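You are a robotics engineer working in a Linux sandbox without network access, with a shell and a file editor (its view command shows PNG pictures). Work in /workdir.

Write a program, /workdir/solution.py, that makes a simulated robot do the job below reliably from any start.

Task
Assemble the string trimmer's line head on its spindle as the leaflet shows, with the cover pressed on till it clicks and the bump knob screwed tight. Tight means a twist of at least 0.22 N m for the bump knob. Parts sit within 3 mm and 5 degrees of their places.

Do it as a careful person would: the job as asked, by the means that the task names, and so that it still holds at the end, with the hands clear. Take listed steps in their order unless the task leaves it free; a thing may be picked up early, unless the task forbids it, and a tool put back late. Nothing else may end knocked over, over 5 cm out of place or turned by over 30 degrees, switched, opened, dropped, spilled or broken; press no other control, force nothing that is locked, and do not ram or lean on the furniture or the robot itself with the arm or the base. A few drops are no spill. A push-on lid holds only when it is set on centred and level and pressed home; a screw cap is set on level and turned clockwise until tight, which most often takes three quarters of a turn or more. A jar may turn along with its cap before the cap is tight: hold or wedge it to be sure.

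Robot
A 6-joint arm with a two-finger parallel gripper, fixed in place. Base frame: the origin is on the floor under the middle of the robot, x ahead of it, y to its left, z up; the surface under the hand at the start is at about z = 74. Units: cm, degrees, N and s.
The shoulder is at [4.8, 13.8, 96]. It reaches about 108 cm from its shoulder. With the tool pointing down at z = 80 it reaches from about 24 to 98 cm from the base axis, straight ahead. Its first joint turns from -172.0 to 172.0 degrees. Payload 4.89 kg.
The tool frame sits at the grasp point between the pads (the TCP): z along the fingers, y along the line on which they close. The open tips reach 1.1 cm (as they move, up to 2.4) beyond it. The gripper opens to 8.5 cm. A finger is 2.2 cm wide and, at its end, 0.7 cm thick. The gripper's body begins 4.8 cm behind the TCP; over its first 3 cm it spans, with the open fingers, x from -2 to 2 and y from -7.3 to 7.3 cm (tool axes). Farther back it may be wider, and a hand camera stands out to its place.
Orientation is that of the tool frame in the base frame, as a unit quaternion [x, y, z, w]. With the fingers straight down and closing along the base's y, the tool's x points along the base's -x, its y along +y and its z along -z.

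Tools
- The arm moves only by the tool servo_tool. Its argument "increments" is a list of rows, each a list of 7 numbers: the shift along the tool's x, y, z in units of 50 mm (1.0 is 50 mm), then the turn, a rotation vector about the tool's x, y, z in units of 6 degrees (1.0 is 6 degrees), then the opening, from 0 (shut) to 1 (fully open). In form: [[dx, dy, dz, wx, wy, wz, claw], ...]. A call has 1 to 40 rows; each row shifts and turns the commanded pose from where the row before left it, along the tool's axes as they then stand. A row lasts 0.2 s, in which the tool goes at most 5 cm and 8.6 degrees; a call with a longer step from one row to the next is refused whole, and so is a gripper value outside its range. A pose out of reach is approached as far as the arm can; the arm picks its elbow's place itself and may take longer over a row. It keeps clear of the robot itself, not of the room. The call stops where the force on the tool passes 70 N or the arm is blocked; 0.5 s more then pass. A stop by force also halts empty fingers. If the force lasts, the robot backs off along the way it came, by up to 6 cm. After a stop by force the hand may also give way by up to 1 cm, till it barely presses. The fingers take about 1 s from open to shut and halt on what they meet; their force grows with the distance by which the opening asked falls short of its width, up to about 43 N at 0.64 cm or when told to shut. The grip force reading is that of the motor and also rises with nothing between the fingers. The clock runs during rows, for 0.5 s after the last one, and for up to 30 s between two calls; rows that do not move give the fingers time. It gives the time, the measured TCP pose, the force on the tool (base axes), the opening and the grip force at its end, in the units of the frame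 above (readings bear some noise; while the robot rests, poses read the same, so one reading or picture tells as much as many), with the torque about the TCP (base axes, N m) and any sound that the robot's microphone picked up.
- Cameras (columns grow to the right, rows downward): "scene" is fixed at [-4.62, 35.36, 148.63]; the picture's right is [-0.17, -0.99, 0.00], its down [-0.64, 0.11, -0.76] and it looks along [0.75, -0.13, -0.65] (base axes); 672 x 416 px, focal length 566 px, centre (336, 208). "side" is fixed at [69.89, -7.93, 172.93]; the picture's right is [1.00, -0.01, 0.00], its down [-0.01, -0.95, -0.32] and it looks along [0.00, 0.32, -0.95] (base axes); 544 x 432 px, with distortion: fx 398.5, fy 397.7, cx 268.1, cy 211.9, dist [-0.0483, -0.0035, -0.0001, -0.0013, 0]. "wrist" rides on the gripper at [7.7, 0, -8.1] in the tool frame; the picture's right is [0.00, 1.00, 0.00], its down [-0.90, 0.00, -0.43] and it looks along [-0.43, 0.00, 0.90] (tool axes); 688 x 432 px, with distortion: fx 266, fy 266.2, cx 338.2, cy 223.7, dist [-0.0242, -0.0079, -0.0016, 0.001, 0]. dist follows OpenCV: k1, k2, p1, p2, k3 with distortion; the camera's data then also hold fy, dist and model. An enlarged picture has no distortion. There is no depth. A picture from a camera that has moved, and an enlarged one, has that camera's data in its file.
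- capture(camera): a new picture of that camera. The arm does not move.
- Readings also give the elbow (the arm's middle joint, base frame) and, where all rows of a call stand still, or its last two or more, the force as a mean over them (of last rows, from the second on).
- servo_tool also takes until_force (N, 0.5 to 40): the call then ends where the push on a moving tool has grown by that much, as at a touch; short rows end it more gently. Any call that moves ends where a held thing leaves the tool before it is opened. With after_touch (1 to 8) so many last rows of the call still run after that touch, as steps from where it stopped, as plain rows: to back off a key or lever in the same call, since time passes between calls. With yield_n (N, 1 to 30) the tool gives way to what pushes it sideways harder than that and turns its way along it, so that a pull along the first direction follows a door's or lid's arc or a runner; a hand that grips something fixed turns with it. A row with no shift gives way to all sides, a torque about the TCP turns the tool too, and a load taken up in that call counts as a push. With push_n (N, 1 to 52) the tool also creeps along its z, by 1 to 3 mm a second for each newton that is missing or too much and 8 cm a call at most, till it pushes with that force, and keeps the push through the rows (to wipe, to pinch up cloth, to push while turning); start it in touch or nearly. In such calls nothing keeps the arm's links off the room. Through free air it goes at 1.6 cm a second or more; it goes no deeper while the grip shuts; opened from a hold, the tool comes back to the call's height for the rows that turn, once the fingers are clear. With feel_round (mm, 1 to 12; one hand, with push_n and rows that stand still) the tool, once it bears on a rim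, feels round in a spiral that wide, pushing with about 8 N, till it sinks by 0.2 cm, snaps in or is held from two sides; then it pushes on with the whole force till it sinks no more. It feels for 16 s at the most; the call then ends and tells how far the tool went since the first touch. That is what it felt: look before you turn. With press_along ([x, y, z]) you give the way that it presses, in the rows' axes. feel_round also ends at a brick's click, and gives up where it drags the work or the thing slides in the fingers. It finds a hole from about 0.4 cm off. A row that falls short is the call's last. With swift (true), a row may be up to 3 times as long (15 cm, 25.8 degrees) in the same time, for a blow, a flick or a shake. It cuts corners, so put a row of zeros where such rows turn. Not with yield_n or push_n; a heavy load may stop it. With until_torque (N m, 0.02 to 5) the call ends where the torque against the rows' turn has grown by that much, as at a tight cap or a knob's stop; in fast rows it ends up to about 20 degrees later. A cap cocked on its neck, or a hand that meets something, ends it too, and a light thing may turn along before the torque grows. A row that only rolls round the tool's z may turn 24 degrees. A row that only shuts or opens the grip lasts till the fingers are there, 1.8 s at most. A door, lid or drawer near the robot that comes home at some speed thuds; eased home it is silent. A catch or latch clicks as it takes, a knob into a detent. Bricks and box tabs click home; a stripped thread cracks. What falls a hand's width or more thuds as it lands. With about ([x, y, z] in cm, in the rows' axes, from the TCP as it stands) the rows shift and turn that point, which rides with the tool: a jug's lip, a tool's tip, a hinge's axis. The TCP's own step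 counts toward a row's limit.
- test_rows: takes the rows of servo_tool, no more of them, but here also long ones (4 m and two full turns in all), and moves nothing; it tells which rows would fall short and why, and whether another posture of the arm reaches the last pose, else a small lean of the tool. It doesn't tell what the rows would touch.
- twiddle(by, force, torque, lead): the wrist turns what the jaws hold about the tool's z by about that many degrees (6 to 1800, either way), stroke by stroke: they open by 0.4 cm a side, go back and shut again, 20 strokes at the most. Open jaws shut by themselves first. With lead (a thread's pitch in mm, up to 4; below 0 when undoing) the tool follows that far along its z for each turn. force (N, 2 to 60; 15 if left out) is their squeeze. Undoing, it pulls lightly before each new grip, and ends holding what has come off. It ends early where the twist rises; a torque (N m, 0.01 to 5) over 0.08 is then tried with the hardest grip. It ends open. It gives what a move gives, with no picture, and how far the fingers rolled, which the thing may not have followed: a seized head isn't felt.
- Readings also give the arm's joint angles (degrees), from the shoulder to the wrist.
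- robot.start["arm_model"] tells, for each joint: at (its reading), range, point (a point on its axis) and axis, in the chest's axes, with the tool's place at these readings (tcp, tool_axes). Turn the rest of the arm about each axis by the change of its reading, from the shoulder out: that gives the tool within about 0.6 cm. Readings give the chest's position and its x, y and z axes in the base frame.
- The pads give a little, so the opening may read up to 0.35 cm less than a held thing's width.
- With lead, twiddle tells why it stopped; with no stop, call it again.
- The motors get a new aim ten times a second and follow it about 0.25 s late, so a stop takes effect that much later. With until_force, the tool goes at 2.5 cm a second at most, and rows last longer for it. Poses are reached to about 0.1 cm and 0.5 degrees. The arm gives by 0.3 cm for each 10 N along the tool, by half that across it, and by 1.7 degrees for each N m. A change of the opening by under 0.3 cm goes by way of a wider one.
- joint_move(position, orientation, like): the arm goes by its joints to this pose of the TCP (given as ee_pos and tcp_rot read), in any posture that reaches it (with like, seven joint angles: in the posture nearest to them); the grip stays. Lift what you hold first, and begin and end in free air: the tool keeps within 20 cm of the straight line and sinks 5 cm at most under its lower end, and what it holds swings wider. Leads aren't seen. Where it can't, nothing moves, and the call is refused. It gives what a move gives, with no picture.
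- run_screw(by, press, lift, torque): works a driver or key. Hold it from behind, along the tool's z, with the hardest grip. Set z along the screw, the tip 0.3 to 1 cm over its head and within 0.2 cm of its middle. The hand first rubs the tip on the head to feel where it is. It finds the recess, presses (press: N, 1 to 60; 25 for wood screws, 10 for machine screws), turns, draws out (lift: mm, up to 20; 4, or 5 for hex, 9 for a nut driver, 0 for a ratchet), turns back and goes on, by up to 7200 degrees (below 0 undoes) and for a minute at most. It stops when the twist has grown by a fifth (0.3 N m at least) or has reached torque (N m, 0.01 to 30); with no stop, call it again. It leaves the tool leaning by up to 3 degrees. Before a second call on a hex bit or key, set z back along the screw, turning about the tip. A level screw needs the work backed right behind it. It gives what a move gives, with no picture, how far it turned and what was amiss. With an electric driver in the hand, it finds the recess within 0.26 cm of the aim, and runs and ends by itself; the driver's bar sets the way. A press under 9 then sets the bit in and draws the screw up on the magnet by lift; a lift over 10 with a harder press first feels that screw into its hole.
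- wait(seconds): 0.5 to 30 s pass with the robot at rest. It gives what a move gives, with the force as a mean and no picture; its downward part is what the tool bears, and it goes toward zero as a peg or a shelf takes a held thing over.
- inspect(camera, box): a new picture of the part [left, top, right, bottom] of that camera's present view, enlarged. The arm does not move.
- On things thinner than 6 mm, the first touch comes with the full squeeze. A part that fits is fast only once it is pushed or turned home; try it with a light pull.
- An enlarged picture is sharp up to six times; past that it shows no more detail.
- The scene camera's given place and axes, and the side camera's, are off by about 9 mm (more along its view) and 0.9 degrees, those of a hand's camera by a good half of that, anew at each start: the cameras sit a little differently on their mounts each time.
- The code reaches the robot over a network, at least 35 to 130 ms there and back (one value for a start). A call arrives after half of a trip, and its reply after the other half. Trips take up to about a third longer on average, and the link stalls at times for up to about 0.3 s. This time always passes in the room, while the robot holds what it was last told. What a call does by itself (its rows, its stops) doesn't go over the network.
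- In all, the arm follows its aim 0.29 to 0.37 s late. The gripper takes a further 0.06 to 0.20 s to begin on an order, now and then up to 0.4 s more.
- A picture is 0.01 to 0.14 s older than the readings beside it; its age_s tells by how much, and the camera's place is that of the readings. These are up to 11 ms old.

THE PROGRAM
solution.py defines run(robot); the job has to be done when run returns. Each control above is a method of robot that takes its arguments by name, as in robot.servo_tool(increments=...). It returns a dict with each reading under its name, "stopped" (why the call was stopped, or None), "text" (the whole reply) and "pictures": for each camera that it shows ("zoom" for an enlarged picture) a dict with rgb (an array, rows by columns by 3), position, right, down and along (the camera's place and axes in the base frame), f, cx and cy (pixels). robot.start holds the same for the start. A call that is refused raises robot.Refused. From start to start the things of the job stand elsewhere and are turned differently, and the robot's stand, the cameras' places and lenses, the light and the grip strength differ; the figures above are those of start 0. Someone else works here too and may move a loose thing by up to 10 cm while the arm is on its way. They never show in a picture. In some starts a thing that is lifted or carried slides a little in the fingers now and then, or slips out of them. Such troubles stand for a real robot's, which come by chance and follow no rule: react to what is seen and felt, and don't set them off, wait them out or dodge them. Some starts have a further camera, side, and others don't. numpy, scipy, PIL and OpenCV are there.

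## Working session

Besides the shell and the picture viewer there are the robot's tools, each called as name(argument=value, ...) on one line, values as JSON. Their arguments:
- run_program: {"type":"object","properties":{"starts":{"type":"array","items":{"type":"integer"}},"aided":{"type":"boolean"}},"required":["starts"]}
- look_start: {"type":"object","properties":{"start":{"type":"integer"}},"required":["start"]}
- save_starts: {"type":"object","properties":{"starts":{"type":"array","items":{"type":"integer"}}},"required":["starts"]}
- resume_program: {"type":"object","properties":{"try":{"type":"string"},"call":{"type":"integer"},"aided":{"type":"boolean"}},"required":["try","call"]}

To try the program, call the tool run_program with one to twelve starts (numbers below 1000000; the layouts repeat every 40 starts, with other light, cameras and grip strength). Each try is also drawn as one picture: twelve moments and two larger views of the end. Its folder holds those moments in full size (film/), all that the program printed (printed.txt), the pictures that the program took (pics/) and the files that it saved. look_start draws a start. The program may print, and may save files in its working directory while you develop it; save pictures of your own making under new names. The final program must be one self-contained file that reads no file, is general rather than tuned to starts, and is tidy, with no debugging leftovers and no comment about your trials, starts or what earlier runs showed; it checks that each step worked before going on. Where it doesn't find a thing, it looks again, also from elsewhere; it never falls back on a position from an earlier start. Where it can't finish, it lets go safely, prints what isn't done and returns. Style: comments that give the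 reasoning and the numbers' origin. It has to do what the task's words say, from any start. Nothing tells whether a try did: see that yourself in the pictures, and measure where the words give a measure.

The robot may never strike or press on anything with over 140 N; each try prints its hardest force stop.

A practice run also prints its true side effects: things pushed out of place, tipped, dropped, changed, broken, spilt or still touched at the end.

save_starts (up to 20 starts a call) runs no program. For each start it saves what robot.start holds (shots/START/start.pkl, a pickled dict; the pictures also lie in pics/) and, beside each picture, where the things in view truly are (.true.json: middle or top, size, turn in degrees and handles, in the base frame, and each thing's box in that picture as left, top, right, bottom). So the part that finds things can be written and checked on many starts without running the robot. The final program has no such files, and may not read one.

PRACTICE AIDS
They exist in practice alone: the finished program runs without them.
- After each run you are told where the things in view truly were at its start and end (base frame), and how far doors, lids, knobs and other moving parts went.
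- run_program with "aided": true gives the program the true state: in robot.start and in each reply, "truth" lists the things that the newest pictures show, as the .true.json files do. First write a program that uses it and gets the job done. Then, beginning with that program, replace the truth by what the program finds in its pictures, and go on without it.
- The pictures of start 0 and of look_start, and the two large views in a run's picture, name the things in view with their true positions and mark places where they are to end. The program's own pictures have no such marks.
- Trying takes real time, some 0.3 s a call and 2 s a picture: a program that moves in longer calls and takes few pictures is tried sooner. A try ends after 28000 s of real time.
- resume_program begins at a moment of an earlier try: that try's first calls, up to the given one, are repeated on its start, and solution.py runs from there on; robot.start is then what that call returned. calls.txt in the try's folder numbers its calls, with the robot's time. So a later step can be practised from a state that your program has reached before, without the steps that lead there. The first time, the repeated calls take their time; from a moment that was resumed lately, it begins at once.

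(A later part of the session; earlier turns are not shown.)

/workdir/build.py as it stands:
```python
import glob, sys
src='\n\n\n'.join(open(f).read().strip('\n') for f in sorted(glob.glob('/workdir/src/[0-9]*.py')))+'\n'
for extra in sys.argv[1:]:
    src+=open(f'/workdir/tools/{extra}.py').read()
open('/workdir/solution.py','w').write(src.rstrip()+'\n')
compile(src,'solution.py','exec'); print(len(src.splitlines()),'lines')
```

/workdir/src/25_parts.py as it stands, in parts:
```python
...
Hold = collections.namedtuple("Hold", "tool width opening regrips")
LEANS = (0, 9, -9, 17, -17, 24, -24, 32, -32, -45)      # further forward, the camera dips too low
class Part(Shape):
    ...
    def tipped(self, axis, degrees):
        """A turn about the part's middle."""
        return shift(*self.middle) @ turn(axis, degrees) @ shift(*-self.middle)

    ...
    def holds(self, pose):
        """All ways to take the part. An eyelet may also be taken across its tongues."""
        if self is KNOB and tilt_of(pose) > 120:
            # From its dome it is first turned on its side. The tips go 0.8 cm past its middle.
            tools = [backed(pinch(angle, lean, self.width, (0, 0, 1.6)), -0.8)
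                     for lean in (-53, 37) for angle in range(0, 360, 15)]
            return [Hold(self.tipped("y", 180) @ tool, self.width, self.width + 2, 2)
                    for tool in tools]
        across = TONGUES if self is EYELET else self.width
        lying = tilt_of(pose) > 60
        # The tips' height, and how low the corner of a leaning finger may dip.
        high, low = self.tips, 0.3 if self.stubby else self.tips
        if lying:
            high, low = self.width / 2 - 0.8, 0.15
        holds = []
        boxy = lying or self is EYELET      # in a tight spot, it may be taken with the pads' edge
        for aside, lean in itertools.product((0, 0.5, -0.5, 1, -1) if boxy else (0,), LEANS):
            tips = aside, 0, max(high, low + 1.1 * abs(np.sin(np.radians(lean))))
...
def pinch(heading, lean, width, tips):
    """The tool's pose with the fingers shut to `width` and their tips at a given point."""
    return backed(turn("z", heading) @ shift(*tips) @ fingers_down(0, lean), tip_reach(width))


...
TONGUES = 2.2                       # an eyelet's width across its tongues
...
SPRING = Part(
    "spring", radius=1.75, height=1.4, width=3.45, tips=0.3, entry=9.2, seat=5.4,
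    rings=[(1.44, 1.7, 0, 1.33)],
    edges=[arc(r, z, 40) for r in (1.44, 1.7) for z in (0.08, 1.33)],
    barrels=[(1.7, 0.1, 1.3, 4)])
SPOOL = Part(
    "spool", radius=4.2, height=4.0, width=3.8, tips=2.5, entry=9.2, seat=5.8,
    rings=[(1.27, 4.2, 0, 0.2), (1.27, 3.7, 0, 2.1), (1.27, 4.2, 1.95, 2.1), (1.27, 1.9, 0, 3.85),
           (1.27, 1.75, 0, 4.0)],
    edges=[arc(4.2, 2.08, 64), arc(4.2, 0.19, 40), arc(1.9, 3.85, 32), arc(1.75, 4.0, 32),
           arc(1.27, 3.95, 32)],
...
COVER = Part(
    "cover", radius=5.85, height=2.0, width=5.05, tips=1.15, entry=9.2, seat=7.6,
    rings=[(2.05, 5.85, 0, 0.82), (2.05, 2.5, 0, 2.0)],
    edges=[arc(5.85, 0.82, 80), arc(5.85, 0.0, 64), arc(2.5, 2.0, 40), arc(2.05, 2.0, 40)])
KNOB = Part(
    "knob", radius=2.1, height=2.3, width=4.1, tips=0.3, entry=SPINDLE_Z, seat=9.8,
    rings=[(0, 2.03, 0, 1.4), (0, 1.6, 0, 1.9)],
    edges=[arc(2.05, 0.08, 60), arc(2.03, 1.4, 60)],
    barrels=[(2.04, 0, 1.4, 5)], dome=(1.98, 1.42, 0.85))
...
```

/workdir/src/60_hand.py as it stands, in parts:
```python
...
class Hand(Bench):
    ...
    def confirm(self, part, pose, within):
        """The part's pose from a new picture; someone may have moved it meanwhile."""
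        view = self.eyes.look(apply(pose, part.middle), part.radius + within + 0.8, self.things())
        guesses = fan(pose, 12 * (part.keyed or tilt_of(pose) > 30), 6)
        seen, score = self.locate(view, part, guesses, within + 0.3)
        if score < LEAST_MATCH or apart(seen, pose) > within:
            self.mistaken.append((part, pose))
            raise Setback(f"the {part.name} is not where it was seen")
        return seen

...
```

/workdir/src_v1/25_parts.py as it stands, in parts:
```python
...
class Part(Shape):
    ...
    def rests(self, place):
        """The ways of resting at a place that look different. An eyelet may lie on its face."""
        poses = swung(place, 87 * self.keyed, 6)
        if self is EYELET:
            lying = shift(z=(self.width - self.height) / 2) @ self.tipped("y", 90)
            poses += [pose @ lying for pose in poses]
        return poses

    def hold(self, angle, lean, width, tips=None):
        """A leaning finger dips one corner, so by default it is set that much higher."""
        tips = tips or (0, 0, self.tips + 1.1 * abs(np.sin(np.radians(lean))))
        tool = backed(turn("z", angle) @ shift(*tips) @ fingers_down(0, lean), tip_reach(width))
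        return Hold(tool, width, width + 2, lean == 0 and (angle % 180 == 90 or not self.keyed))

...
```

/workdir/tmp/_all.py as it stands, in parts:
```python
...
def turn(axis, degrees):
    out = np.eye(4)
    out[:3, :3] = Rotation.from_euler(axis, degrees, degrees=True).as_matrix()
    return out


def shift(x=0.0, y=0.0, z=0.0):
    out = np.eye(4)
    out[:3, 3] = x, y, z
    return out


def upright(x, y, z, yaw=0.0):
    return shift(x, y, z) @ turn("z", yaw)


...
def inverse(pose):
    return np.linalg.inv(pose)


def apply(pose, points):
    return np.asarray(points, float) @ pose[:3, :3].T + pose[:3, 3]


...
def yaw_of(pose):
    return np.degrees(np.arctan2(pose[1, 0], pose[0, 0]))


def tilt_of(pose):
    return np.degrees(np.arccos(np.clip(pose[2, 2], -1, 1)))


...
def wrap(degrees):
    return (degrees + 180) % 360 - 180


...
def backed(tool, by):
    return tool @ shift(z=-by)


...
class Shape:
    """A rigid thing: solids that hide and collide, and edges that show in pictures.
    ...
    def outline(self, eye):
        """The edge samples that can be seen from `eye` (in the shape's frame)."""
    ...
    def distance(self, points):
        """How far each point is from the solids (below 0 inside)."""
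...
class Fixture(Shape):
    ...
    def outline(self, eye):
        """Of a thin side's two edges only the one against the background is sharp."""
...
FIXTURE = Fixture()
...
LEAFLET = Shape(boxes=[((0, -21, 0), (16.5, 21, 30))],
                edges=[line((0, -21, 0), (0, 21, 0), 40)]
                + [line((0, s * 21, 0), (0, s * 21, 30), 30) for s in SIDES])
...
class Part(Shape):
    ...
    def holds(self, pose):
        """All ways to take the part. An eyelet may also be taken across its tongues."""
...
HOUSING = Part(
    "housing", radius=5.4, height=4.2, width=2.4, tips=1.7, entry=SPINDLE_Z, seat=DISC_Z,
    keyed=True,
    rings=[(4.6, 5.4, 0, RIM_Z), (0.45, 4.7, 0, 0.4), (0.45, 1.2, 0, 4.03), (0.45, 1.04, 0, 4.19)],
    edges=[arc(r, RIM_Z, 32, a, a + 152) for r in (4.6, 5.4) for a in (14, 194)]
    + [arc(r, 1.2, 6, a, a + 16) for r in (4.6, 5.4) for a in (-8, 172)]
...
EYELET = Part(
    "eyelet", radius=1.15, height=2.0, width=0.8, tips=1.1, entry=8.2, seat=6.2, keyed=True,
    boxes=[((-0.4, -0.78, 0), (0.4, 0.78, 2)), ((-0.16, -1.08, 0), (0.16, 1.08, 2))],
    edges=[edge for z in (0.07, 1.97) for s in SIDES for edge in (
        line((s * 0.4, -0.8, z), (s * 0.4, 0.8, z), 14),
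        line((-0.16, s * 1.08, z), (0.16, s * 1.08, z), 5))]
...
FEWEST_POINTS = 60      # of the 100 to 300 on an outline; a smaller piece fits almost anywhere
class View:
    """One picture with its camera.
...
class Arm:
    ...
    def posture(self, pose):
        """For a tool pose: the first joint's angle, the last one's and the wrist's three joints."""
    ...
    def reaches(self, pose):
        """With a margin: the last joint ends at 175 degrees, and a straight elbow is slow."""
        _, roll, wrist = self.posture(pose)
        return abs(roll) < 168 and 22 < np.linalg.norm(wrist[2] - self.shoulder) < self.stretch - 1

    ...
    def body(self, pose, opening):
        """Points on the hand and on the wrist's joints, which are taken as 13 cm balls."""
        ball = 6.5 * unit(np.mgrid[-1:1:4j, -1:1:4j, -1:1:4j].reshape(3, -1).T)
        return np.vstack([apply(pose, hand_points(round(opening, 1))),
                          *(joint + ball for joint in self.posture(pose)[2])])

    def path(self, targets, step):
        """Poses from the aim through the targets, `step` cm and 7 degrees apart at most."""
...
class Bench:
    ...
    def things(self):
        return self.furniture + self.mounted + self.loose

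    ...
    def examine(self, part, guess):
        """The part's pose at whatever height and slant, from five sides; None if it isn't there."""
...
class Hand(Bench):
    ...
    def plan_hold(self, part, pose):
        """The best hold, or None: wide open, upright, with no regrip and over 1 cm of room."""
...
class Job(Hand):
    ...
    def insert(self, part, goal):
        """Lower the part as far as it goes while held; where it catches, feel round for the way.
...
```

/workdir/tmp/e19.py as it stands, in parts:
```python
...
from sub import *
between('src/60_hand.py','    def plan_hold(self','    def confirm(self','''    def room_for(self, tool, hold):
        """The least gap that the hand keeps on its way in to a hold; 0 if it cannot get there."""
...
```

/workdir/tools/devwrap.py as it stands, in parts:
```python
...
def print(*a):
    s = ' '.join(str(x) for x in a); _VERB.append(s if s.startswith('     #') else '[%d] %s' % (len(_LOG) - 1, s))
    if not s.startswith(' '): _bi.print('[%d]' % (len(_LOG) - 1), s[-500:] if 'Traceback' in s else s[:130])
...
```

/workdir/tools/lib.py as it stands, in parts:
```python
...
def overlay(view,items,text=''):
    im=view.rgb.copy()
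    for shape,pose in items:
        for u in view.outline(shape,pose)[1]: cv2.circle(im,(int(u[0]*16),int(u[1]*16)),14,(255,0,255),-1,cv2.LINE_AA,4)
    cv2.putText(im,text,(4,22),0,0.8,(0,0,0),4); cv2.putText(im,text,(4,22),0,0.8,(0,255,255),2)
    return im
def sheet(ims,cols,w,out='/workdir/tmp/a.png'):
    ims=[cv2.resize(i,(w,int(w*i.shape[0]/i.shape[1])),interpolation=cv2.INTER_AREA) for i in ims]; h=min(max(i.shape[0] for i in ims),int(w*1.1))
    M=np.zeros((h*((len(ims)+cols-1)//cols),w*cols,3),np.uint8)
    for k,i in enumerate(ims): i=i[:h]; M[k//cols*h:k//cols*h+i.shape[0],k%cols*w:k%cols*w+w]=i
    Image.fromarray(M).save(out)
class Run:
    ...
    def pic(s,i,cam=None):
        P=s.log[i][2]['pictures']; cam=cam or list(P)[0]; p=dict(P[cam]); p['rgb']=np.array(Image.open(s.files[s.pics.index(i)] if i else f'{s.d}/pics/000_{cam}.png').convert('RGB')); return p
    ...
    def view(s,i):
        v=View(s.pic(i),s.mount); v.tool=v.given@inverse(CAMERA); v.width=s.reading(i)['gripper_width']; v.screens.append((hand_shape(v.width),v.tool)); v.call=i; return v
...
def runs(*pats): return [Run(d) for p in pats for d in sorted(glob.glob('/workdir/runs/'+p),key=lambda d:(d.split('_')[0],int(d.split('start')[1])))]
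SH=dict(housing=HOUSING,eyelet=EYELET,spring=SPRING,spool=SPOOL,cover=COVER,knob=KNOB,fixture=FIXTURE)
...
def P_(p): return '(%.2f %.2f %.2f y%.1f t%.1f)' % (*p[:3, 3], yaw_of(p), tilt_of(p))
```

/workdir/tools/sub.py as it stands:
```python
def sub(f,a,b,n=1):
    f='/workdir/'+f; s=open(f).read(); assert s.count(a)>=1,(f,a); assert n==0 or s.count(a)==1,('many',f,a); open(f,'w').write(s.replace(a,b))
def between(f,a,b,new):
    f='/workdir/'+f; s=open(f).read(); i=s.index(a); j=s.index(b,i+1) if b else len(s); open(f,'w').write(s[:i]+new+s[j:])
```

View /workdir/tmp/a.png

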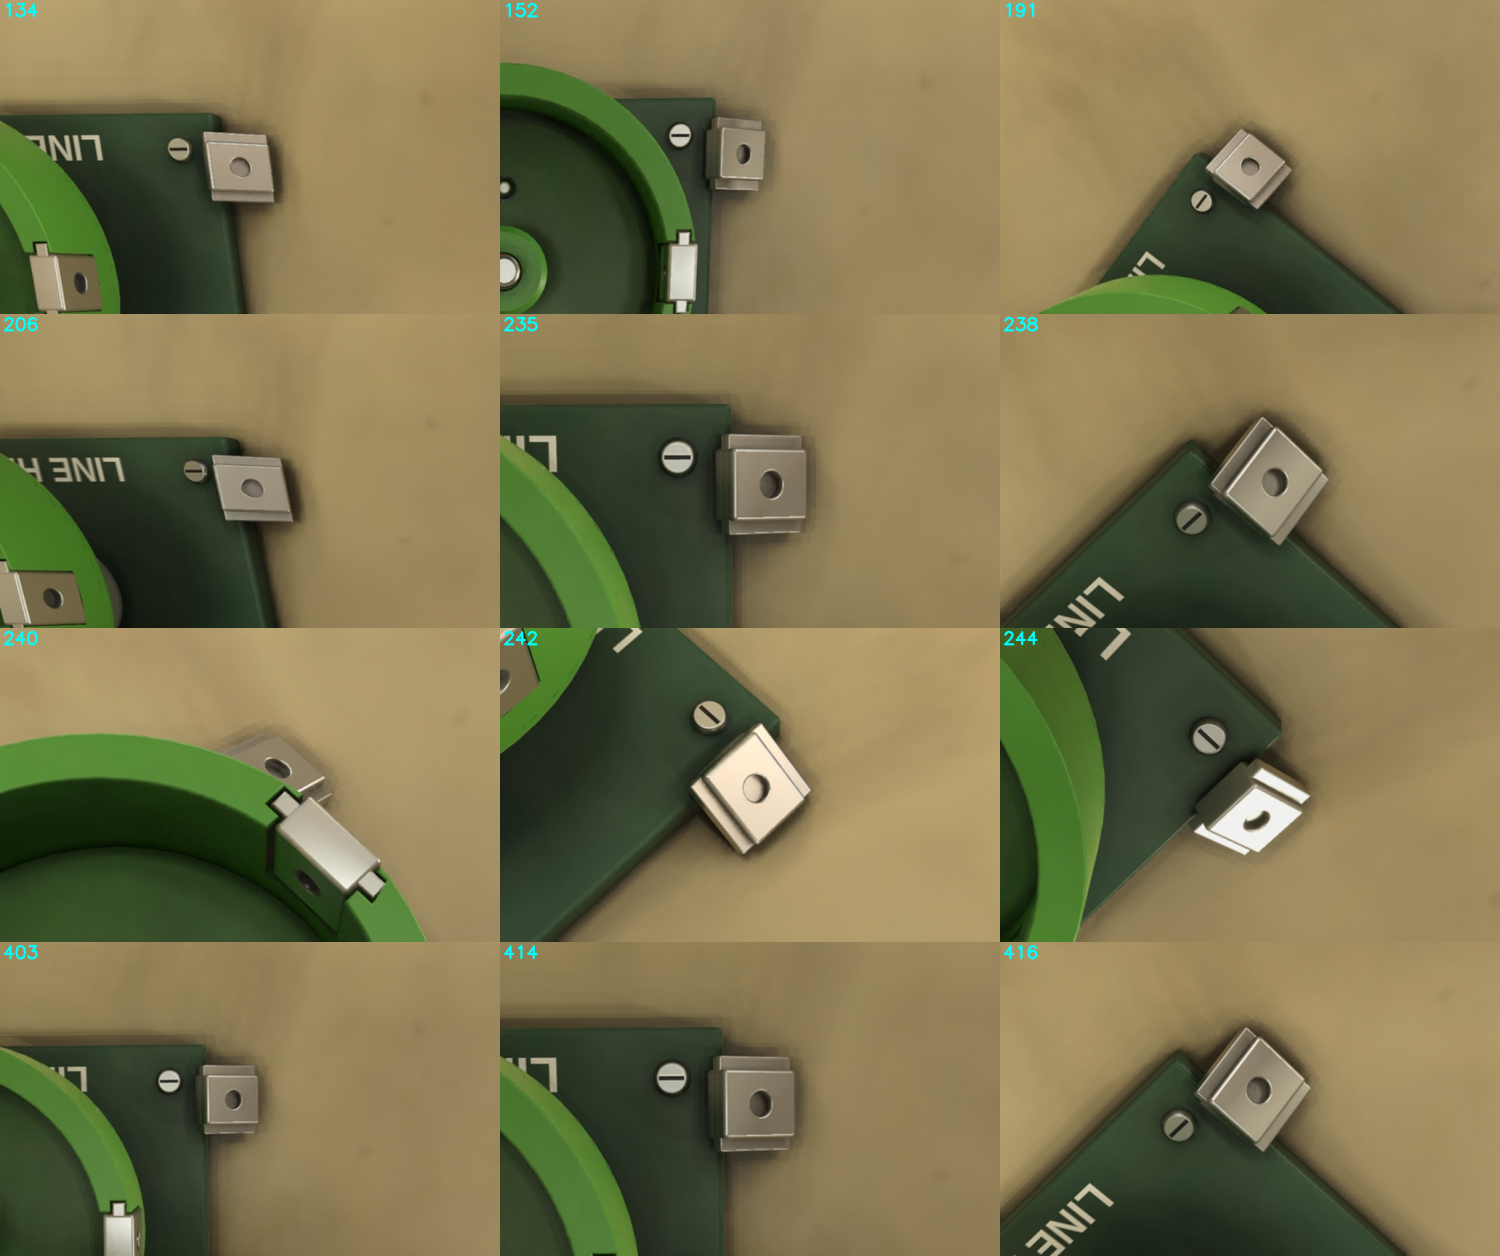

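```bash
cd /workdir; python build.py devwrap; cat tools/dropper.py | head -70; ls tools; cat tools/mkresume.py | head -40
```

```text
1597 lines


# ---- development: open the fingers at a random point of a carry
_DROP = dict(armed=None, done={}, rng=None, p=0.6, lo=0.2, hi=0.85)
_px = _Proxy.__getattr__
def _px2(s, name):
    f = _px(s, name)
    if name != 'servo_tool': return f
    def g(**kw):
        job = _DROP['armed']
        if job is None: return f(**kw)
        _DROP['armed'] = None; rows = [list(r) for r in kw['increments']]; part = job.part
        k = int(len(rows) * _DROP['rng'].uniform(_DROP['lo'], _DROP['hi']))
        rows = rows[:k + 3] + [[0.0] * 7, [0.0] * 7]
        for r in rows[k:]: r[6] = (job.hold.width + 0.8) / 8.5
        f(increments=rows); r = dict(f(increments=[[0.0] * 7] * 6))
        r['stopped'] = 'test drop: left the tool'
        T = [t for c in ('scene', 'wrist') for t in _px(s, 'capture')(camera=c).get('truth', []) if t['name'].endswith(part.name)]
        T = {tuple(t['centre']): t for t in T}.values()
        print('DROP', part.name, k, len(kw['increments']), [(apply(inverse(job.fixture), t['centre']).round(1).tolist(), t['tilt']) for t in T if part is not EYELET or abs(t['centre'][2] - 81.2) > 0.05])
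        return r
    return g
_Proxy.__getattr__ = _px2
_carry = Hand.carry
def _carry2(self, pose):
    if _DROP['rng'] is None: _DROP['rng'] = np.random.default_rng(int(self.robot.start['pictures']['scene']['rgb'].sum()))
    key = len(self.mounted)
    if key not in _DROP['done'] and not self.hold.regrips:
        _DROP['done'][key] = 1
        if _DROP['rng'].random() < _DROP['p']: _DROP['armed'] = self
    return _carry(self, pose)
Hand.carry = _carry2
_pr = print
def print(*a):
    _pr(*((' ',) + a if 'test drop' in str(a) else a))
base.py
deaf.py
devwrap.py
dropper.py
ev.py
late.py
lib.py
m_fix.py
m_fix2.py
m_fix3.py
m_parts.py
m_step.py
m_tune.py
mid.py
mkresume.py
mont.py
moves.py
p_survey.py
resume.py
showlog.py
sub.py
summ.py
t1.py
t2.py
t22.py
t3.py
t_cam.py
t_cand.py
t_false.py
t_far.py
t_hold.py
t_hunt.py
t_inhand.py
t_joint.py
t_leaf.py
t_match2.py
t_parts.py
t_plate.py
t_seat.py
t_sight.py
t_slide.py
t_slip.py
vis.py
"""writes tools/resume.py: restores the Job state of earlier tries, keyed by the hand's position at the call."""
import sys; sys.path.insert(0,'/workdir/tools')
from lib import *
import base64
S=[]
for spec in sys.argv[1:]:
    name,call=spec.split(':'); call=int(call); r=Run(name)
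    fur=[e for e in r.ev if e['kind']=='leaflet'][0]['furniture']
    mounted=[]; ev=[e for e in r.ev if e['kind']=='refine' and 'check_seat' in e['where'] and e['calls'][-1]<call]
    for c in sorted({e['calls'][0] for e in ev}):
        e=max((e for e in ev if e['calls'][0]==c),key=lambda e:e['score']); mounted.append((e['shape'].replace('shape','eyelet'),e['pose']))
    st=dict(r.log[0][2]); st.pop('truth',None); st.pop('text')
    S.append(dict(key=np.array(r.reading(call)['ee_pos']),mount=r.mount,fur=fur,mounted=mounted,start=st,name=name))
open('/workdir/tools/resume.py','w').write('''

# ---- development: restore the state of an earlier try
import base64 as _b64
_STATES = _pk.loads(_b64.b64decode(%r))
_run3 = run
def run(robot):
    r = robot.servo_tool(increments=[[0.0] * 7])
    S = min(_STATES, key=lambda s: np.linalg.norm(s['key'] - r['ee_pos']))
    start = dict(S['start']); start.update({k: v for k, v in r.items() if k not in ('pictures',)})
    for p in start['pictures'].values(): p['rgb'] = np.zeros((432, 688, 3), np.uint8)
    class R:
        def __getattr__(s, n): return start if n == 'start' else getattr(robot, n)
    def ff(self):
        self.eyes.mount = S['mount']; self.fixture = S['fur'][0]; self.furniture = list(zip((FIXTURE, LEAFLET), S['fur']))
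        _EV.append(dict(kind='cal', mount=self.eyes.mount, fix=self.fixture)); _EV.append(dict(kind='leaflet', furniture=S['fur'], mounted=S['mounted']))
        for n, p in S['mounted']: self.mounted.append((self.todo.pop(0), p))
        self.todo = [p for p in self.todo if _ALL or p is self.todo[0]]
        self.eyes.look(); self.lost_at = self.arm.pose; self.arm.opening = 0
    Job.find_fixture = ff; Job.find_leaflet = lambda self: None
    _f = Job.fit
    def fit(self, part):
        _f(self, part)
        if self.todo.count(part) == 1: del self.todo[1:]
    Job.fit = fit
    _run3(R())
_ALL = True
```

run_program(starts=[22])

```text
start 22: the program ran to its end; ended at 609 s after 256 calls; force stops 0; side effects: none; picture: runs/046_start22/film.png
truly, at the start (base frame, cm): line head housing middle [41.3, 51.6, 76.1], turned 44.0 degrees; line eyelet middle [25.0, 49.5, 75.0], turned -120.0 degrees; line eyelet middle [54.9, 41.4, 75.0], turned -37.0 degrees; feed spring middle [44.8, 39.2, 74.7], turned -31.0 degrees; wound line spool middle [77.5, 0.8, 76.0], turned 162.0 degrees; spool cover middle [96.8, 18.5, 75.0], turned -123.0 degrees; bump knob middle [85.6, -13.2, 75.1], turned -166.0 degrees
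truly, at the end (base frame, cm): line head housing middle [65.1, 24.0, 81.1], turned -44.0 degrees; line eyelet middle [68.6, 20.5, 81.2], turned -45.0 degrees; line eyelet middle [61.6, 27.5, 81.2], turned -44.0 degrees; feed spring middle [65.1, 24.0, 80.1], turned -32.0 degrees; wound line spool middle [65.1, 24.0, 81.8], turned 121.0 degrees; spool cover middle [65.1, 24.0, 82.6], turned -123.0 degrees; bump knob middle [65.0, 24.1, 84.9], turned 141.0 degrees; leaflet middle [80.5, 53.3, 87.3], turned -63.0 degrees
truly, parts that move: left bar clamp sliding jaw slides from 200 (shut) to -100 (open) mm: -0 at the start, -0 to -0 on the way, -0 at the end
[141] Trying again: the part slipped out of the fingers
[255] The line head is assembled, with the cover latched and the knob tight.
[256] cpu 34.4 calls 257 time 608.7
```

```bash
cd /workdir; grep -v '^     #' runs/046_start22/verbose.txt | cut -c1-170 | head -40; sed -n 118,140p runs/045_start22/calls.txt | tr '\n' ';'; sed -n 215,232p runs/045_start22/calls.txt | tr '\n' ';'
```

```text
[18]  CAL True (65.02 24.09 73.97 y45.0 t0.0) []
[24]  leaflet ['(22.62 12.60 0.00 y-17.7 t28.0)']
[24]  FIT housing
[45]    survey 21 calls housing(3,36) spring(-4,25) eyelet(5,20) eyelet(-10,46) cover(19,-26) spool(-8,-25) knob(-12,-41)
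[45]    hold lean 0 swing 89 w 2.4 room 9.03 regrips 0
[56]    watch housing h12.27 [-0.   -0.   -0.01] [-0.  -0.  -0.1] [0.9, 0.87, 0.27, 0.91] 
[59]    watch housing h10.80 [0. 0. 0.] [0. 0. 0.] [0.89, 0.88, 0.26, 0.92] 
[61]    watch housing h5.00 [0. 0. 0.] [-0. -0. -0.] [0.92, 0.91, 0.32, 0.93] 
[67]    seat housing [-0.04  0.04 -0.02] 0.94 True
[67]  FIT eyelet
[67]    hold lean 0 swing 9 w 0.8 room 6.35 regrips 0
[77]    watch eyelet h9.82 [0.   0.   0.01] [-0. -0. -0.] [0.93, 0.95, 0.55, 0.97] 
[81]    watch eyelet h7.12 [-0.   -0.   -0.04] [ 0. -0. -0.] [0.96, 0.61, 0.61, 0.91] 
[87]    seat eyelet [ 0.11  0.   -0.06] 0.92 True
[87]  FIT eyelet
[87]    hold lean 0 swing -75 w 0.8 room 18.95 regrips 0
[97]    watch eyelet h9.87 [0.   0.   0.01] [ 0. -0. -0.] [0.92, 0.92, 0.55, 0.98] 
[100]    watch eyelet h8.19 [-0.    0.   -0.01] [ 0. -0.  0.] [0.94, 0.72, 0.68, 0.96] 
[102]    watch eyelet h7.15 [ 0.   -0.    0.01] [ 0.  0. -0.] [0.96, 0.53, 0.5, 0.9] 
[108]    seat eyelet [ 0.15  0.03 -0.08] 0.89 True
[108]  FIT spring
[108]    hold lean 0 swing 0 w 3.5 room 12.44 regrips 0
[119]    watch spring h12.22 [-0.   -0.   -0.01] [ 0. -0.  0.] [0.99, 0.63, 0.54, 0.96] 
[126]    watch spring h5.41 [0.   0.   0.01] [ 0.  0. -0.] [0.98, 0.63, 0.89, 0.87] 
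[132]    seat spring [ 0.02 -0.04 -0.09] 0.94 True
[132]  FIT spool
[132]    hold lean 0 swing 0 w 3.8 room 9.82 regrips 0
[141] Trying again: the part slipped out of the fingers
[141]  FIT spool
[158]    survey 17 calls cover(19,-26) spool(-3,-12) knob(-12,-41)
[158]    hold lean 0 swing 30 w 3.8 room 1.98 regrips 0
[169]    watch spool h12.44 [ 0.    0.   -0.01] [ 0. -0. -0.] [0.88, 0.41, 0.33, 0.91] 
[172]    watch spool h5.83 [-0.   -0.    0.23] [ 0. -0.  0.] [0.94, 0.94, 0.33, 0.95] SLID
[178]    seat spool [ 0.05 -0.01 -0.02] 0.87 True
[178]  FIT cover
[178]    hold lean 9 swing 0 w 5.0 room 9.99 regrips 1
[189]    watch cover h5.02 [ 0.   -0.    0.02] [ 0.  0. -0.] [0.8, 0.81, 0.25, 0.8] 
[193]    hold lean 0 swing 0 w 5.0 room 13.05 regrips 0
[203]    watch cover h12.65 [-0.  0. -0.] [ 0. -0. -0.] [0.81, 0.8, 0.28, 0.82] 
[211]    watch cover h7.60 [0. 0. 0.] [ 0.  0. -0.] [0.77, 0.75, 0.39, 0.58] 
118 192.3 s inspect;119 192.7 s inspect;120 194.0 s inspect;121 194.6 s inspect;122 195.1 s inspect;123 195.8 s inspect;124 200.2 s servo_tool;125 200.3 s inspect;126 200.9 s inspect;127 201.4 s inspect;128 202.6 s inspect;129 203.2 s inspect;130 203.6 s inspect;131 204.2 s inspect;132 204.7 s inspect;133 205.6 s inspect;134 206.1 s inspect;135 207.3 s inspect;136 207.9 s inspect;137 208.4 s inspect;138 208.8 s inspect;139 213.4 s servo_tool;140 213.5 s inspect;215 302.9 s servo_tool;216 303.0 s inspect;217 303.5 s inspect;218 304.0 s inspect;219 304.3 s inspect;220 304.5 s inspect;221 305.4 s inspect;222 306.1 s inspect;223 306.6 s inspect;224 307.0 s inspect;225 307.6 s inspect;226 308.1 s inspect;227 309.6 s inspect;228 310.1 s inspect;229 310.5 s inspect;230 312.0 s inspect;231 312.5 s inspect;232 312.9 s inspect;
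```

```bash
cd /workdir; cat > tools/t22b.py <<'E'
import sys,time; sys.path.insert(0,'/workdir/tools')
from lib import *
r=Run('046_start22')
class R: start=dict(r.log[0][2])
R.start['pictures']={'wrist':r.pic(0,'wrist')}
j=Job(R); j.fixture=r.fix
fur=[e for e in r.ev if e['kind']=='leaflet'][0]['furniture']
j.furniture=list(zip((FIXTURE,LEAFLET),fur)); j.mounted=[(HOUSING,r.fix@upright(0,0,5,90)),(EYELET,r.fix@upright(0,5,6.2,90))]
d='/workdir/runs/045_start22/pics'
def V(n):
    p=json.load(open(f'{d}/{n}_zoom.json')); p['rgb']=np.array(Image.open(f'{d}/{n}_zoom.png').convert('RGB'))
    return View(p,r.mount,j.things())
views=[V(n) for n in (235,238,240,242,244)]
it=iter(views); j.go_look=lambda *a:None; j.eyes.look=lambda *a:next(it)
p=j.examine(EYELET,upright(57,26.9,74,45)@EYELET.lying)
print(inverse(r.fix)@p, tilt_of(p))
sheet([overlay(v,[(EYELET,p)]) for v in views],3,500)
print(j.plan_hold(EYELET,p))
if __name__=='__main__':
  for h in EYELET.holds(p):
    if h.opening-h.width<1.9: continue
    t=p@h.tool; pts=j.arm.body(t,h.opening)
    ds=[round(s.distance(apply(inverse(q),pts)).min(),2) for s,q in j.things()]
    if ds[0]>0.1: print(round(180-tilt_of(t)),round(wrap(yaw_of(t)+180-yaw_of(r.fix))),h.width,ds,round(pts[:,2].min()-r.fix[2,3],2),j.arm.reaches(t),round(j.arm.posture(t)[1]))
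E
python tools/t22b.py | cut -c1-150 | head -70
```

```text
[[ 0.007  1.    -0.006 -3.698]
 [-0.541 -0.001 -0.841  8.555]
 [-0.841  0.009  0.541  0.242]
 [ 0.     0.     0.     1.   ]] 57.219032937504934
None
12 90 2.2 [np.float64(0.16), np.float64(17.34), np.float64(-0.39), np.float64(-0.28)] 0.76 True -126
12 90 2.2 [np.float64(0.58), np.float64(17.6), np.float64(-0.4), np.float64(-0.15)] 1.18 True -126
12 90 2.2 [np.float64(0.99), np.float64(17.87), np.float64(-0.4), np.float64(-0.39)] 1.6 True -126
```

```bash
cd /workdir; cat tools/sub.py; cat > tools/t_prop.py <<'E'
import sys,time; sys.path.insert(0,'/workdir/tools')
from lib import *
from multiprocessing import Pool
r=Run('046_start22')
class R: start=dict(r.log[0][2])
R.start['pictures']={'wrist':r.pic(0,'wrist')}
j=Job(R); j.fixture=r.fix
fur=[e for e in r.ev if e['kind']=='leaflet'][0]['furniture']
j.furniture=list(zip((FIXTURE,LEAFLET),fur))
PL=Shape(boxes=[FIXTURE.boxes[0]])
def dense(part):
    g=np.mgrid[-1:1:47j,-1:1:47j,0:1:21j].reshape(3,-1).T*(part.radius,part.radius,part.height)
    return g[part.distance(g)<0.005]
D={p:dense(p) for p in (EYELET,SPRING,KNOB,SPOOL,COVER,HOUSING)}
def one(a):
    name,seed=a; part=SH[name]; rng=np.random.default_rng(seed)
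    j.mounted=[(HOUSING,r.fix@upright(0,0,5,90))]*(part is not HOUSING)+[(COVER,r.fix@upright(0,0,7.6))]*(part is KNOB)
    while True:
        side=rng.integers(3)
        edge=[upright(-5.5,rng.uniform(-7,7),0,180),upright(rng.uniform(-5.5,8),7,0,90),upright(rng.uniform(-5.5,8),-7,0,-90)][side]
        ly=part.stubby and rng.random()<(0.75 if part is EYELET else 0.0)
        th=rng.uniform(3,55)
        p=turn('y',th)@turn('z',rng.choice([0,90,180,270]) if rng.random()<.5 else rng.uniform(0,360))@(part.lying if ly else np.eye(4))
        p=shift(8,0,-apply(p,D[part])[:,2].min())@p
        for _ in range(60):
            d=PL.distance(apply(edge@p,D[part])).min()
            if d<0.01: break
            p=shift(-d)@p
        q=apply(p,D[part]); c=q.mean(0)
        if 0<c[0]<q[q[:,2].argmin(),0]: break
    pose=r.fix@edge@p
    if tilt_of(pose)>90 and part is not KNOB: pose=pose@part.tipped('x',180)
    if not part.keyed: pose=pose@turn('z',np.degrees(np.arctan2(-pose[2,1],-pose[2,0])))
    elif pose[2,0]>0: pose=pose@turn('z',180)
    h=j.plan_hold(part,pose)
    return name,ly,round(th),round(tilt_of(pose)),apply(edge@p,part.middle).round(1),None if h is None else (h.regrips,round(180-tilt_of(pose@h.tool)))
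if __name__=='__main__':
  with Pool(8) as P:
    for name,n in (('eyelet',120),('spring',40),('knob',40),('spool',20),('cover',20),('housing',20)):
        res=P.map(one,[(name,s) for s in range(n)])
        bad=[x for x in res if x[-1] is None]; print(name,len(bad),'of',n)
        for b in bad[:12]: print('   ',b)
E
nproc; time python tools/t_prop.py; python - <<'E'
import sys; sys.path.insert(0,'/workdir/tools')
s=open('/workdir/src/25_parts.py').read()
s=s.replace("lying = tilt_of(pose) > 60","lying = tilt_of(pose) > 45")
open('/workdir/src/25_parts.py','w').write(s)
E
python tools/t_prop.py; python tools/t22b.py | head -10
```

```text
def sub(f,a,b,n=1):
    f='/workdir/'+f; s=open(f).read(); assert s.count(a)>=1,(f,a); assert n==0 or s.count(a)==1,('many',f,a); open(f,'w').write(s.replace(a,b))
def between(f,a,b,new):
    f='/workdir/'+f; s=open(f).read(); i=s.index(a); j=s.index(b,i+1) if b else len(s); open(f,'w').write(s[:i]+new+s[j:])
2
eyelet 15 of 120
    ('eyelet', True, 51, 39, array([-5.7, -0. ,  1. ]), None)
    ('eyelet', True, 40, 51, array([-1.8,  7.2,  1.1]), None)
    ('eyelet', True, 47, 43, array([-5.7,  2. ,  1. ]), None)
    ('eyelet', True, 44, 56, array([-5.6,  5.2,  1.2]), None)
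    ('eyelet', True, 44, 55, array([ 5.5, -7.1,  1.1]), None)
    ('eyelet', True, 48, 43, array([-5.6,  1.3,  1.1]), None)
    ('eyelet', True, 45, 49, array([-5.6,  0.4,  1.1]), None)
    ('eyelet', True, 44, 49, array([-5.6,  6.8,  1.1]), None)
    ('eyelet', True, 39, 51, array([ 1.1, -7.2,  0.9]), None)
    ('eyelet', True, 42, 48, array([-5.7, -0.9,  1. ]), None)
    ('eyelet', True, 33, 57, array([ 7.6, -7.4,  0.9]), None)
    ('eyelet', True, 51, 59, array([-5.6, -2. ,  1.2]), None)
spring 0 of 40
knob 0 of 40
spool 0 of 20
cover 0 of 20
housing 0 of 20
eyelet 3 of 120
    ('eyelet', True, 51, 39, array([-5.7, -0. ,  1. ]), None)
    ('eyelet', True, 47, 43, array([-5.7,  2. ,  1. ]), None)
    ('eyelet', True, 48, 43, array([-5.6,  1.3,  1.1]), None)
spring 2 of 40
    ('spring', False, 54, 54, array([-5.5,  1.5,  1.8]), None)
    ('spring', False, 52, 52, array([-5.5,  3.4,  1.8]), None)
knob 0 of 40
spool 0 of 20
cover 0 of 20
housing 0 of 20
[[ 0.007  1.    -0.006 -3.698]
 [-0.541 -0.001 -0.841  8.555]
 [-0.841  0.009  0.541  0.242]
 [ 0.     0.     0.     1.   ]] 57.219032937504934
Hold(tool=array([[ 0.53 , -0.   ,  0.848, -2.371],
       [-0.   , -1.   ,  0.   , -0.   ],
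       [ 0.848, -0.   , -0.53 ,  1.274],
       [ 0.   ,  0.   ,  0.   ,  1.   ]]), width=2.2, opening=4.2, regrips=2)
33 -90 2.2 [np.float64(0.45), np.float64(18.99), np.float64(2.69), np.float64(2.94)] 0.11 True 70
33 0 2.0 [np.float64(1.14), np.float64(21.96), np.float64(0.75), np.float64(1.16)] -0.78 True -20
real	2m33.251s
user	4m45.742s
sys	0m0.397s
Traceback (most recent call last):
  File "/workdir/tools/t22b.py", line 24, in <module>
    if ds[0]>0.1: print(round(180-tilt_of(t)),round(wrap(yaw_of(t)+180-yaw_of(r.fix))),h.width,ds,round(pts[:,2].min()-r.fix[2,3],2),j.arm.reaches(t),round(j.arm.posture(t)[1]))
                  ~~~~~^^^^^^^^^^^^^^^^^^^^^^^^^^^^^^^^^^^^^^^^^^^^^^^^^^^^^^^^^^^^^^^^^^^^^^^^^^^^^^^^^^^^^^^^^^^^^^^^^^^^^^^^^^^^^^^^^^^^^^^^^^^^^^^^^^^^^^^^^^^^^^^^^^^^^^^^^^
BrokenPipeError: [Errno 32] Broken pipe
```

```bash
cd /workdir; python - <<'E'
import sys; sys.path.insert(0,'/workdir/tools')
from sub import *
between('src/25_parts.py','    def holds(self, pose):','\n\ndef pinch(','''    def holds(self, pose):
        """All ways to take the part as it rests."""
        tilt = tilt_of(pose)
        if self is KNOB and tilt > 120:
            # From its dome it is first turned on its side. The tips go 0.8 cm past its middle.
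            tools = [backed(pinch(angle, lean, self.width, (0, 0, 1.6)), -0.8)
                     for lean in (-53, 37) for angle in range(0, 360, 15)]
            return [Hold(self.tipped("y", 180) @ tool, self.width, self.width + 2, 2)
                    for tool in tools]
        # Propped on an edge, halfway between standing and lying, it may be taken either way.
        grips = self.grips(lying=False) if tilt < 60 else []
        grips += self.grips(lying=True) if tilt > 30 and self.stubby else []
        return [Hold(tool, width, width + play, regrips)
                for play in (2, 0.9, 0.5) for tool, width, regrips in grips]

    def grips(self, lying):
        """(tool, width, regrips) for each hold. An eyelet may also be taken across its tongues."""
        across = TONGUES if self is EYELET else self.width
        # The tips' height, and how low the corner of a leaning finger may dip.
        high, low = self.tips, 0.3 if self.stubby else self.tips
        if lying:
            high, low = self.width / 2 - 0.8, 0.15
        grips = []
        boxy = lying or self is EYELET      # in a tight spot, it may be taken with the pads' edge
        for aside, lean in itertools.product((0, 0.5, -0.5, 1, -1) if boxy else (0,), LEANS):
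            tips = aside, 0, max(high, low + 1.1 * abs(np.sin(np.radians(lean))))
            for angle in range(0, 360, 90 if boxy else 15):
                square = angle % 180 == 90
                width = (self.height if lying else self.width) if square else across
                tool = pinch(angle, lean, width, tips)
                if lying:
                    grips.append((inverse(self.lying) @ tool, width, 2))
                else:
                    proper = aside == lean == 0 and (square or not self.keyed)
                    grips.append((tool, width, 0 if proper else 1))
        if lying:
            # Taken aslant it can be turned upright, with the fingers' corners 0.15 cm off the
            # bench both before and after. Only the knob's ends differ.
            tool = pinch(180, -53, across, (0.81 - self.width / 2, 0, 1.03))
            ends = (0,) if self is KNOB else (0, 180)
            grips += [(self.tipped("x", end) @ tool, across, 1) for end in ends]
        return grips
''')
E
python tools/t_prop.py; python tools/mkresume.py 046_start22:88; python build.py devwrap resume; tail -n +41 tools/mkresume.py | cut -c1-200
```

```text
eyelet 0 of 120
spring 0 of 40
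knob 0 of 40
spool 0 of 20
cover 0 of 20
housing 0 of 20
1632 lines
MOST_TRIES = 2
''' % base64.b64encode(pickle.dumps(S)).decode())
```

resume_program(try="045_start22", call=124)

```text
start 22: the program ran to its end; ended at 556 s after 276 calls; force stops 0; side effects: none; picture: runs/047_start22/film.png
truly, at the start (base frame, cm): line head housing middle [41.3, 51.6, 76.1], turned 44.0 degrees; line eyelet middle [25.0, 49.5, 75.0], turned -120.0 degrees; line eyelet middle [54.9, 41.4, 75.0], turned -37.0 degrees; feed spring middle [44.8, 39.2, 74.7], turned -31.0 degrees; wound line spool middle [77.5, 0.8, 76.0], turned 162.0 degrees; spool cover middle [96.8, 18.5, 75.0], turned -123.0 degrees; bump knob middle [85.6, -13.2, 75.1], turned -166.0 degrees
truly, at the end (base frame, cm): line head housing middle [65.1, 24.0, 81.1], turned -46.0 degrees; line eyelet middle [57.0, 26.9, 74.8], turned -45.0 degrees; line eyelet middle [61.6, 27.6, 81.2], turned -46.0 degrees; feed spring middle [44.8, 39.2, 74.7], turned -31.0 degrees; wound line spool middle [77.5, 0.8, 76.0], turned 162.0 degrees; spool cover middle [96.8, 18.5, 75.0], turned -123.0 degrees; bump knob middle [85.6, -13.2, 75.1], turned -166.0 degrees; leaflet middle [80.5, 53.3, 87.3], turned -63.0 degrees
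truly, parts that move: left bar clamp sliding jaw slides from 200 (shut) to -100 (open) mm: -0 at the start, -0 to -0 on the way, -0 at the end
[115] examine eyelet [-4.   7.4  0.4] t90 -> [-3.7  7.7  0.8] t57 [0.56, 0.67, 0.94, 0.71, 0.86, 0.71]
[122] Trying again: the eyelet is not where it was seen
[265] examine eyelet [-3.7  7.8  1.5] t30 -> [-3.7  7.7  0.8] t57 [0.54, 0.69, 0.95, 0.73, 0.89, 0.73]
[273] Gave up: the eyelet is not where it was seen. Not done: eyelet, spring, spool, cover, knob.
[275] cpu 136.6 calls 276 time 556.0
```

```bash
cd /workdir; cut -c1-220 runs/047_start22/verbose.txt | head -30; cat > tools/t47.py <<'E'
import sys; sys.path.insert(0,'/workdir/tools')
from lib import *
r=Run(sys.argv[1]); ims=[]
for e in r.ev:
    if e['kind']=='refine' and 'confirm' in e['where']:
        v=r.view(e['calls'][0]); print(e['calls'],round(e['match'],2),round(e['score'],2),P_(inverse(r.fix)@e['pose']))
        ims.append(overlay(v,[(SH[e['shape']],e['pose'])],str(e['calls'])))
sheet(ims[:9],3,500)
E
python tools/t47.py 047_start22
```

```text
[1]  FIT eyelet
[105]    survey 104 calls spring(-4,25) cover(18,-26) spool(-8,-25) knob(-12,-41)
[115] examine eyelet [-4.   7.4  0.4] t90 -> [-3.7  7.7  0.8] t57 [0.56, 0.67, 0.94, 0.71, 0.86, 0.71]
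[115]    hold lean 2 swing 90 w 2.2 room 0.63 regrips 2
     #118 t324 servo {'until_force': 5} [56.16, 27.65, 78.38] F [-1.9, 0.8, 0.4] w 4.24 {}
     #120 t326 servo {'until_force': 5} [56.27, 27.7, 76.94] F [-0.2, 0.0, -0.1] w 4.24 {}
[122] Trying again: the eyelet is not where it was seen
[123]  FIT eyelet
[217]    survey 94 calls spring(-4,25) cover(18,-26) spool(-8,-25) knob(-12,-41)
[227]    examine eyelet [-3.2 25.4  0.4] t90 -> [-3.5 24.4  1.3] t91 [0.29, 0.26, 0.54, 0.24, 0.41, 0.22]
[237]    examine eyelet [-20.5  19.2   0.4] t90 -> [-20.6  19.8   0.6] t17 [0.28, 0.32, 0.31, 0.31, 0.27, 0.29]
[265] examine eyelet [-3.7  7.8  1.5] t30 -> [-3.7  7.7  0.8] t57 [0.54, 0.69, 0.95, 0.73, 0.89, 0.73]
[265]    hold lean 1 swing 90 w 2.2 room 0.63 regrips 2
     #268 t546 servo {'until_force': 5} [56.02, 27.63, 78.55] F [0.5, -0.5, -0.6] w 4.2 {}
     #271 t549 servo {'until_force': 5} [56.28, 27.71, 76.92] F [0.6, -0.5, -0.3] w 4.2 {}
[273] Gave up: the eyelet is not where it was seen. Not done: eyelet, spring, spool, cover, knob.
[275] cpu 136.6 calls 276 time 556.0
[117] 0.88 0.83 (-3.67 8.54 0.24 y-89.1 t56.6)
[119] 0.83 0.97 (-3.73 8.55 0.24 y-88.8 t56.6)
[122] 0.0 0.0 (-3.67 8.54 0.24 y-101.1 t56.6)
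[267] 0.92 0.82 (-3.67 8.57 0.24 y-90.5 t57.5)
[270] 0.61 1.0 (-3.72 8.55 0.24 y-89.9 t57.5)
[273] 0.0 0.0 (-3.67 8.57 0.24 y-102.5 t57.5)
```

View /workdir/tmp/a.png

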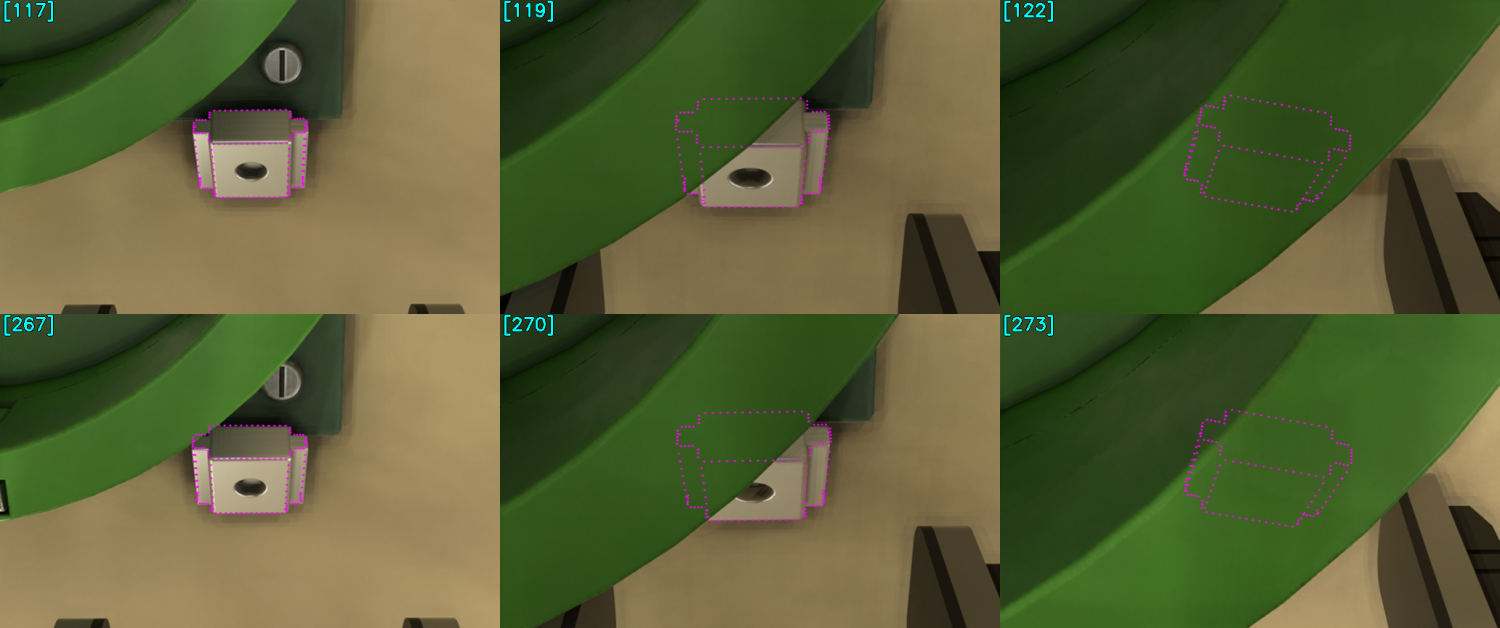

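```bash
cd /workdir; python - <<'E'
import sys; sys.path.insert(0,'/workdir/tools')
from sub import *
sub('src/60_hand.py','''part.radius + within + 0.8, self.things())
''','''part.radius + within + 0.8, self.things())
        if len(view.outline(part, pose)[0]) < FEWEST_POINTS:
            return pose     # the head is in the way, so the grip's width has to tell
''')
E
cat > tools/t_cnt.py <<'E'
import sys; sys.path.insert(0,'/workdir/tools')
from lib import *
C={}
for r in runs('046*','044*'):
  for e in r.ev:
    if e['kind']=='refine' and 'confirm' in e['where']:
        v=r.view(e['calls'][0]); C.setdefault(e['shape'],[]).append(len(v.outline(SH[e['shape']],e['pose'])[0]))
for k,v in C.items(): print(k,len(v),sorted(v)[:6])
E
python tools/t_cnt.py; python build.py devwrap resume
```

```text
housing 18 [222, 222, 222, 222, 224, 226]
eyelet 42 [138, 143, 144, 144, 144, 145]
spring 21 [125, 126, 127, 127, 127, 127]
spool 33 [167, 167, 167, 168, 169, 170]
cover 30 [161, 161, 161, 162, 162, 162]
knob 30 [100, 102, 102, 102, 103, 103]
1634 lines
```

resume_program(try="045_start22", call=124)

```text
start 22: the program ran to its end; ended at 427 s after 175 calls; force stops 0; side effects: none; picture: runs/048_start22/film.png
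truly, at the start (base frame, cm): line head housing middle [41.3, 51.6, 76.1], turned 44.0 degrees; line eyelet middle [25.0, 49.5, 75.0], turned -120.0 degrees; line eyelet middle [54.9, 41.4, 75.0], turned -37.0 degrees; feed spring middle [44.8, 39.2, 74.7], turned -31.0 degrees; wound line spool middle [77.5, 0.8, 76.0], turned 162.0 degrees; spool cover middle [96.8, 18.5, 75.0], turned -123.0 degrees; bump knob middle [85.6, -13.2, 75.1], turned -166.0 degrees
truly, at the end (base frame, cm): line head housing middle [65.1, 24.0, 81.1], turned -44.0 degrees; line eyelet middle [68.6, 20.6, 81.2], turned -44.0 degrees; line eyelet middle [61.5, 27.5, 81.2], turned -44.0 degrees; feed spring middle [44.8, 39.2, 74.7], turned -31.0 degrees; wound line spool middle [77.5, 0.8, 76.0], turned 162.0 degrees; spool cover middle [96.8, 18.5, 75.0], turned -123.0 degrees; bump knob middle [85.6, -13.2, 75.1], turned -166.0 degrees; leaflet middle [80.5, 53.3, 87.3], turned -63.0 degrees
truly, parts that move: left bar clamp sliding jaw slides from 200 (shut) to -100 (open) mm: -0 at the start, -0 to -0 on the way, -0 at the end
[113] examine eyelet [-4.   7.3  0.4] t90 -> [-3.7  7.7  0.8] t57 [0.57, 0.68, 0.96, 0.73, 0.87, 0.72]
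[173] The line head is assembled, with the cover latched and the knob tight.
[174] cpu 51.8 calls 175 time 426.7
```

```bash
cd /workdir; cat tools/late.py tools/mid.py; python build.py devwrap dropper late
```

```text
_DROP.update(p=0.6, lo=0.99, hi=1.0)
MOST_TRIES = 3

_DROP.update(p=0.45, lo=0.3, hi=0.95)
1644 lines
```

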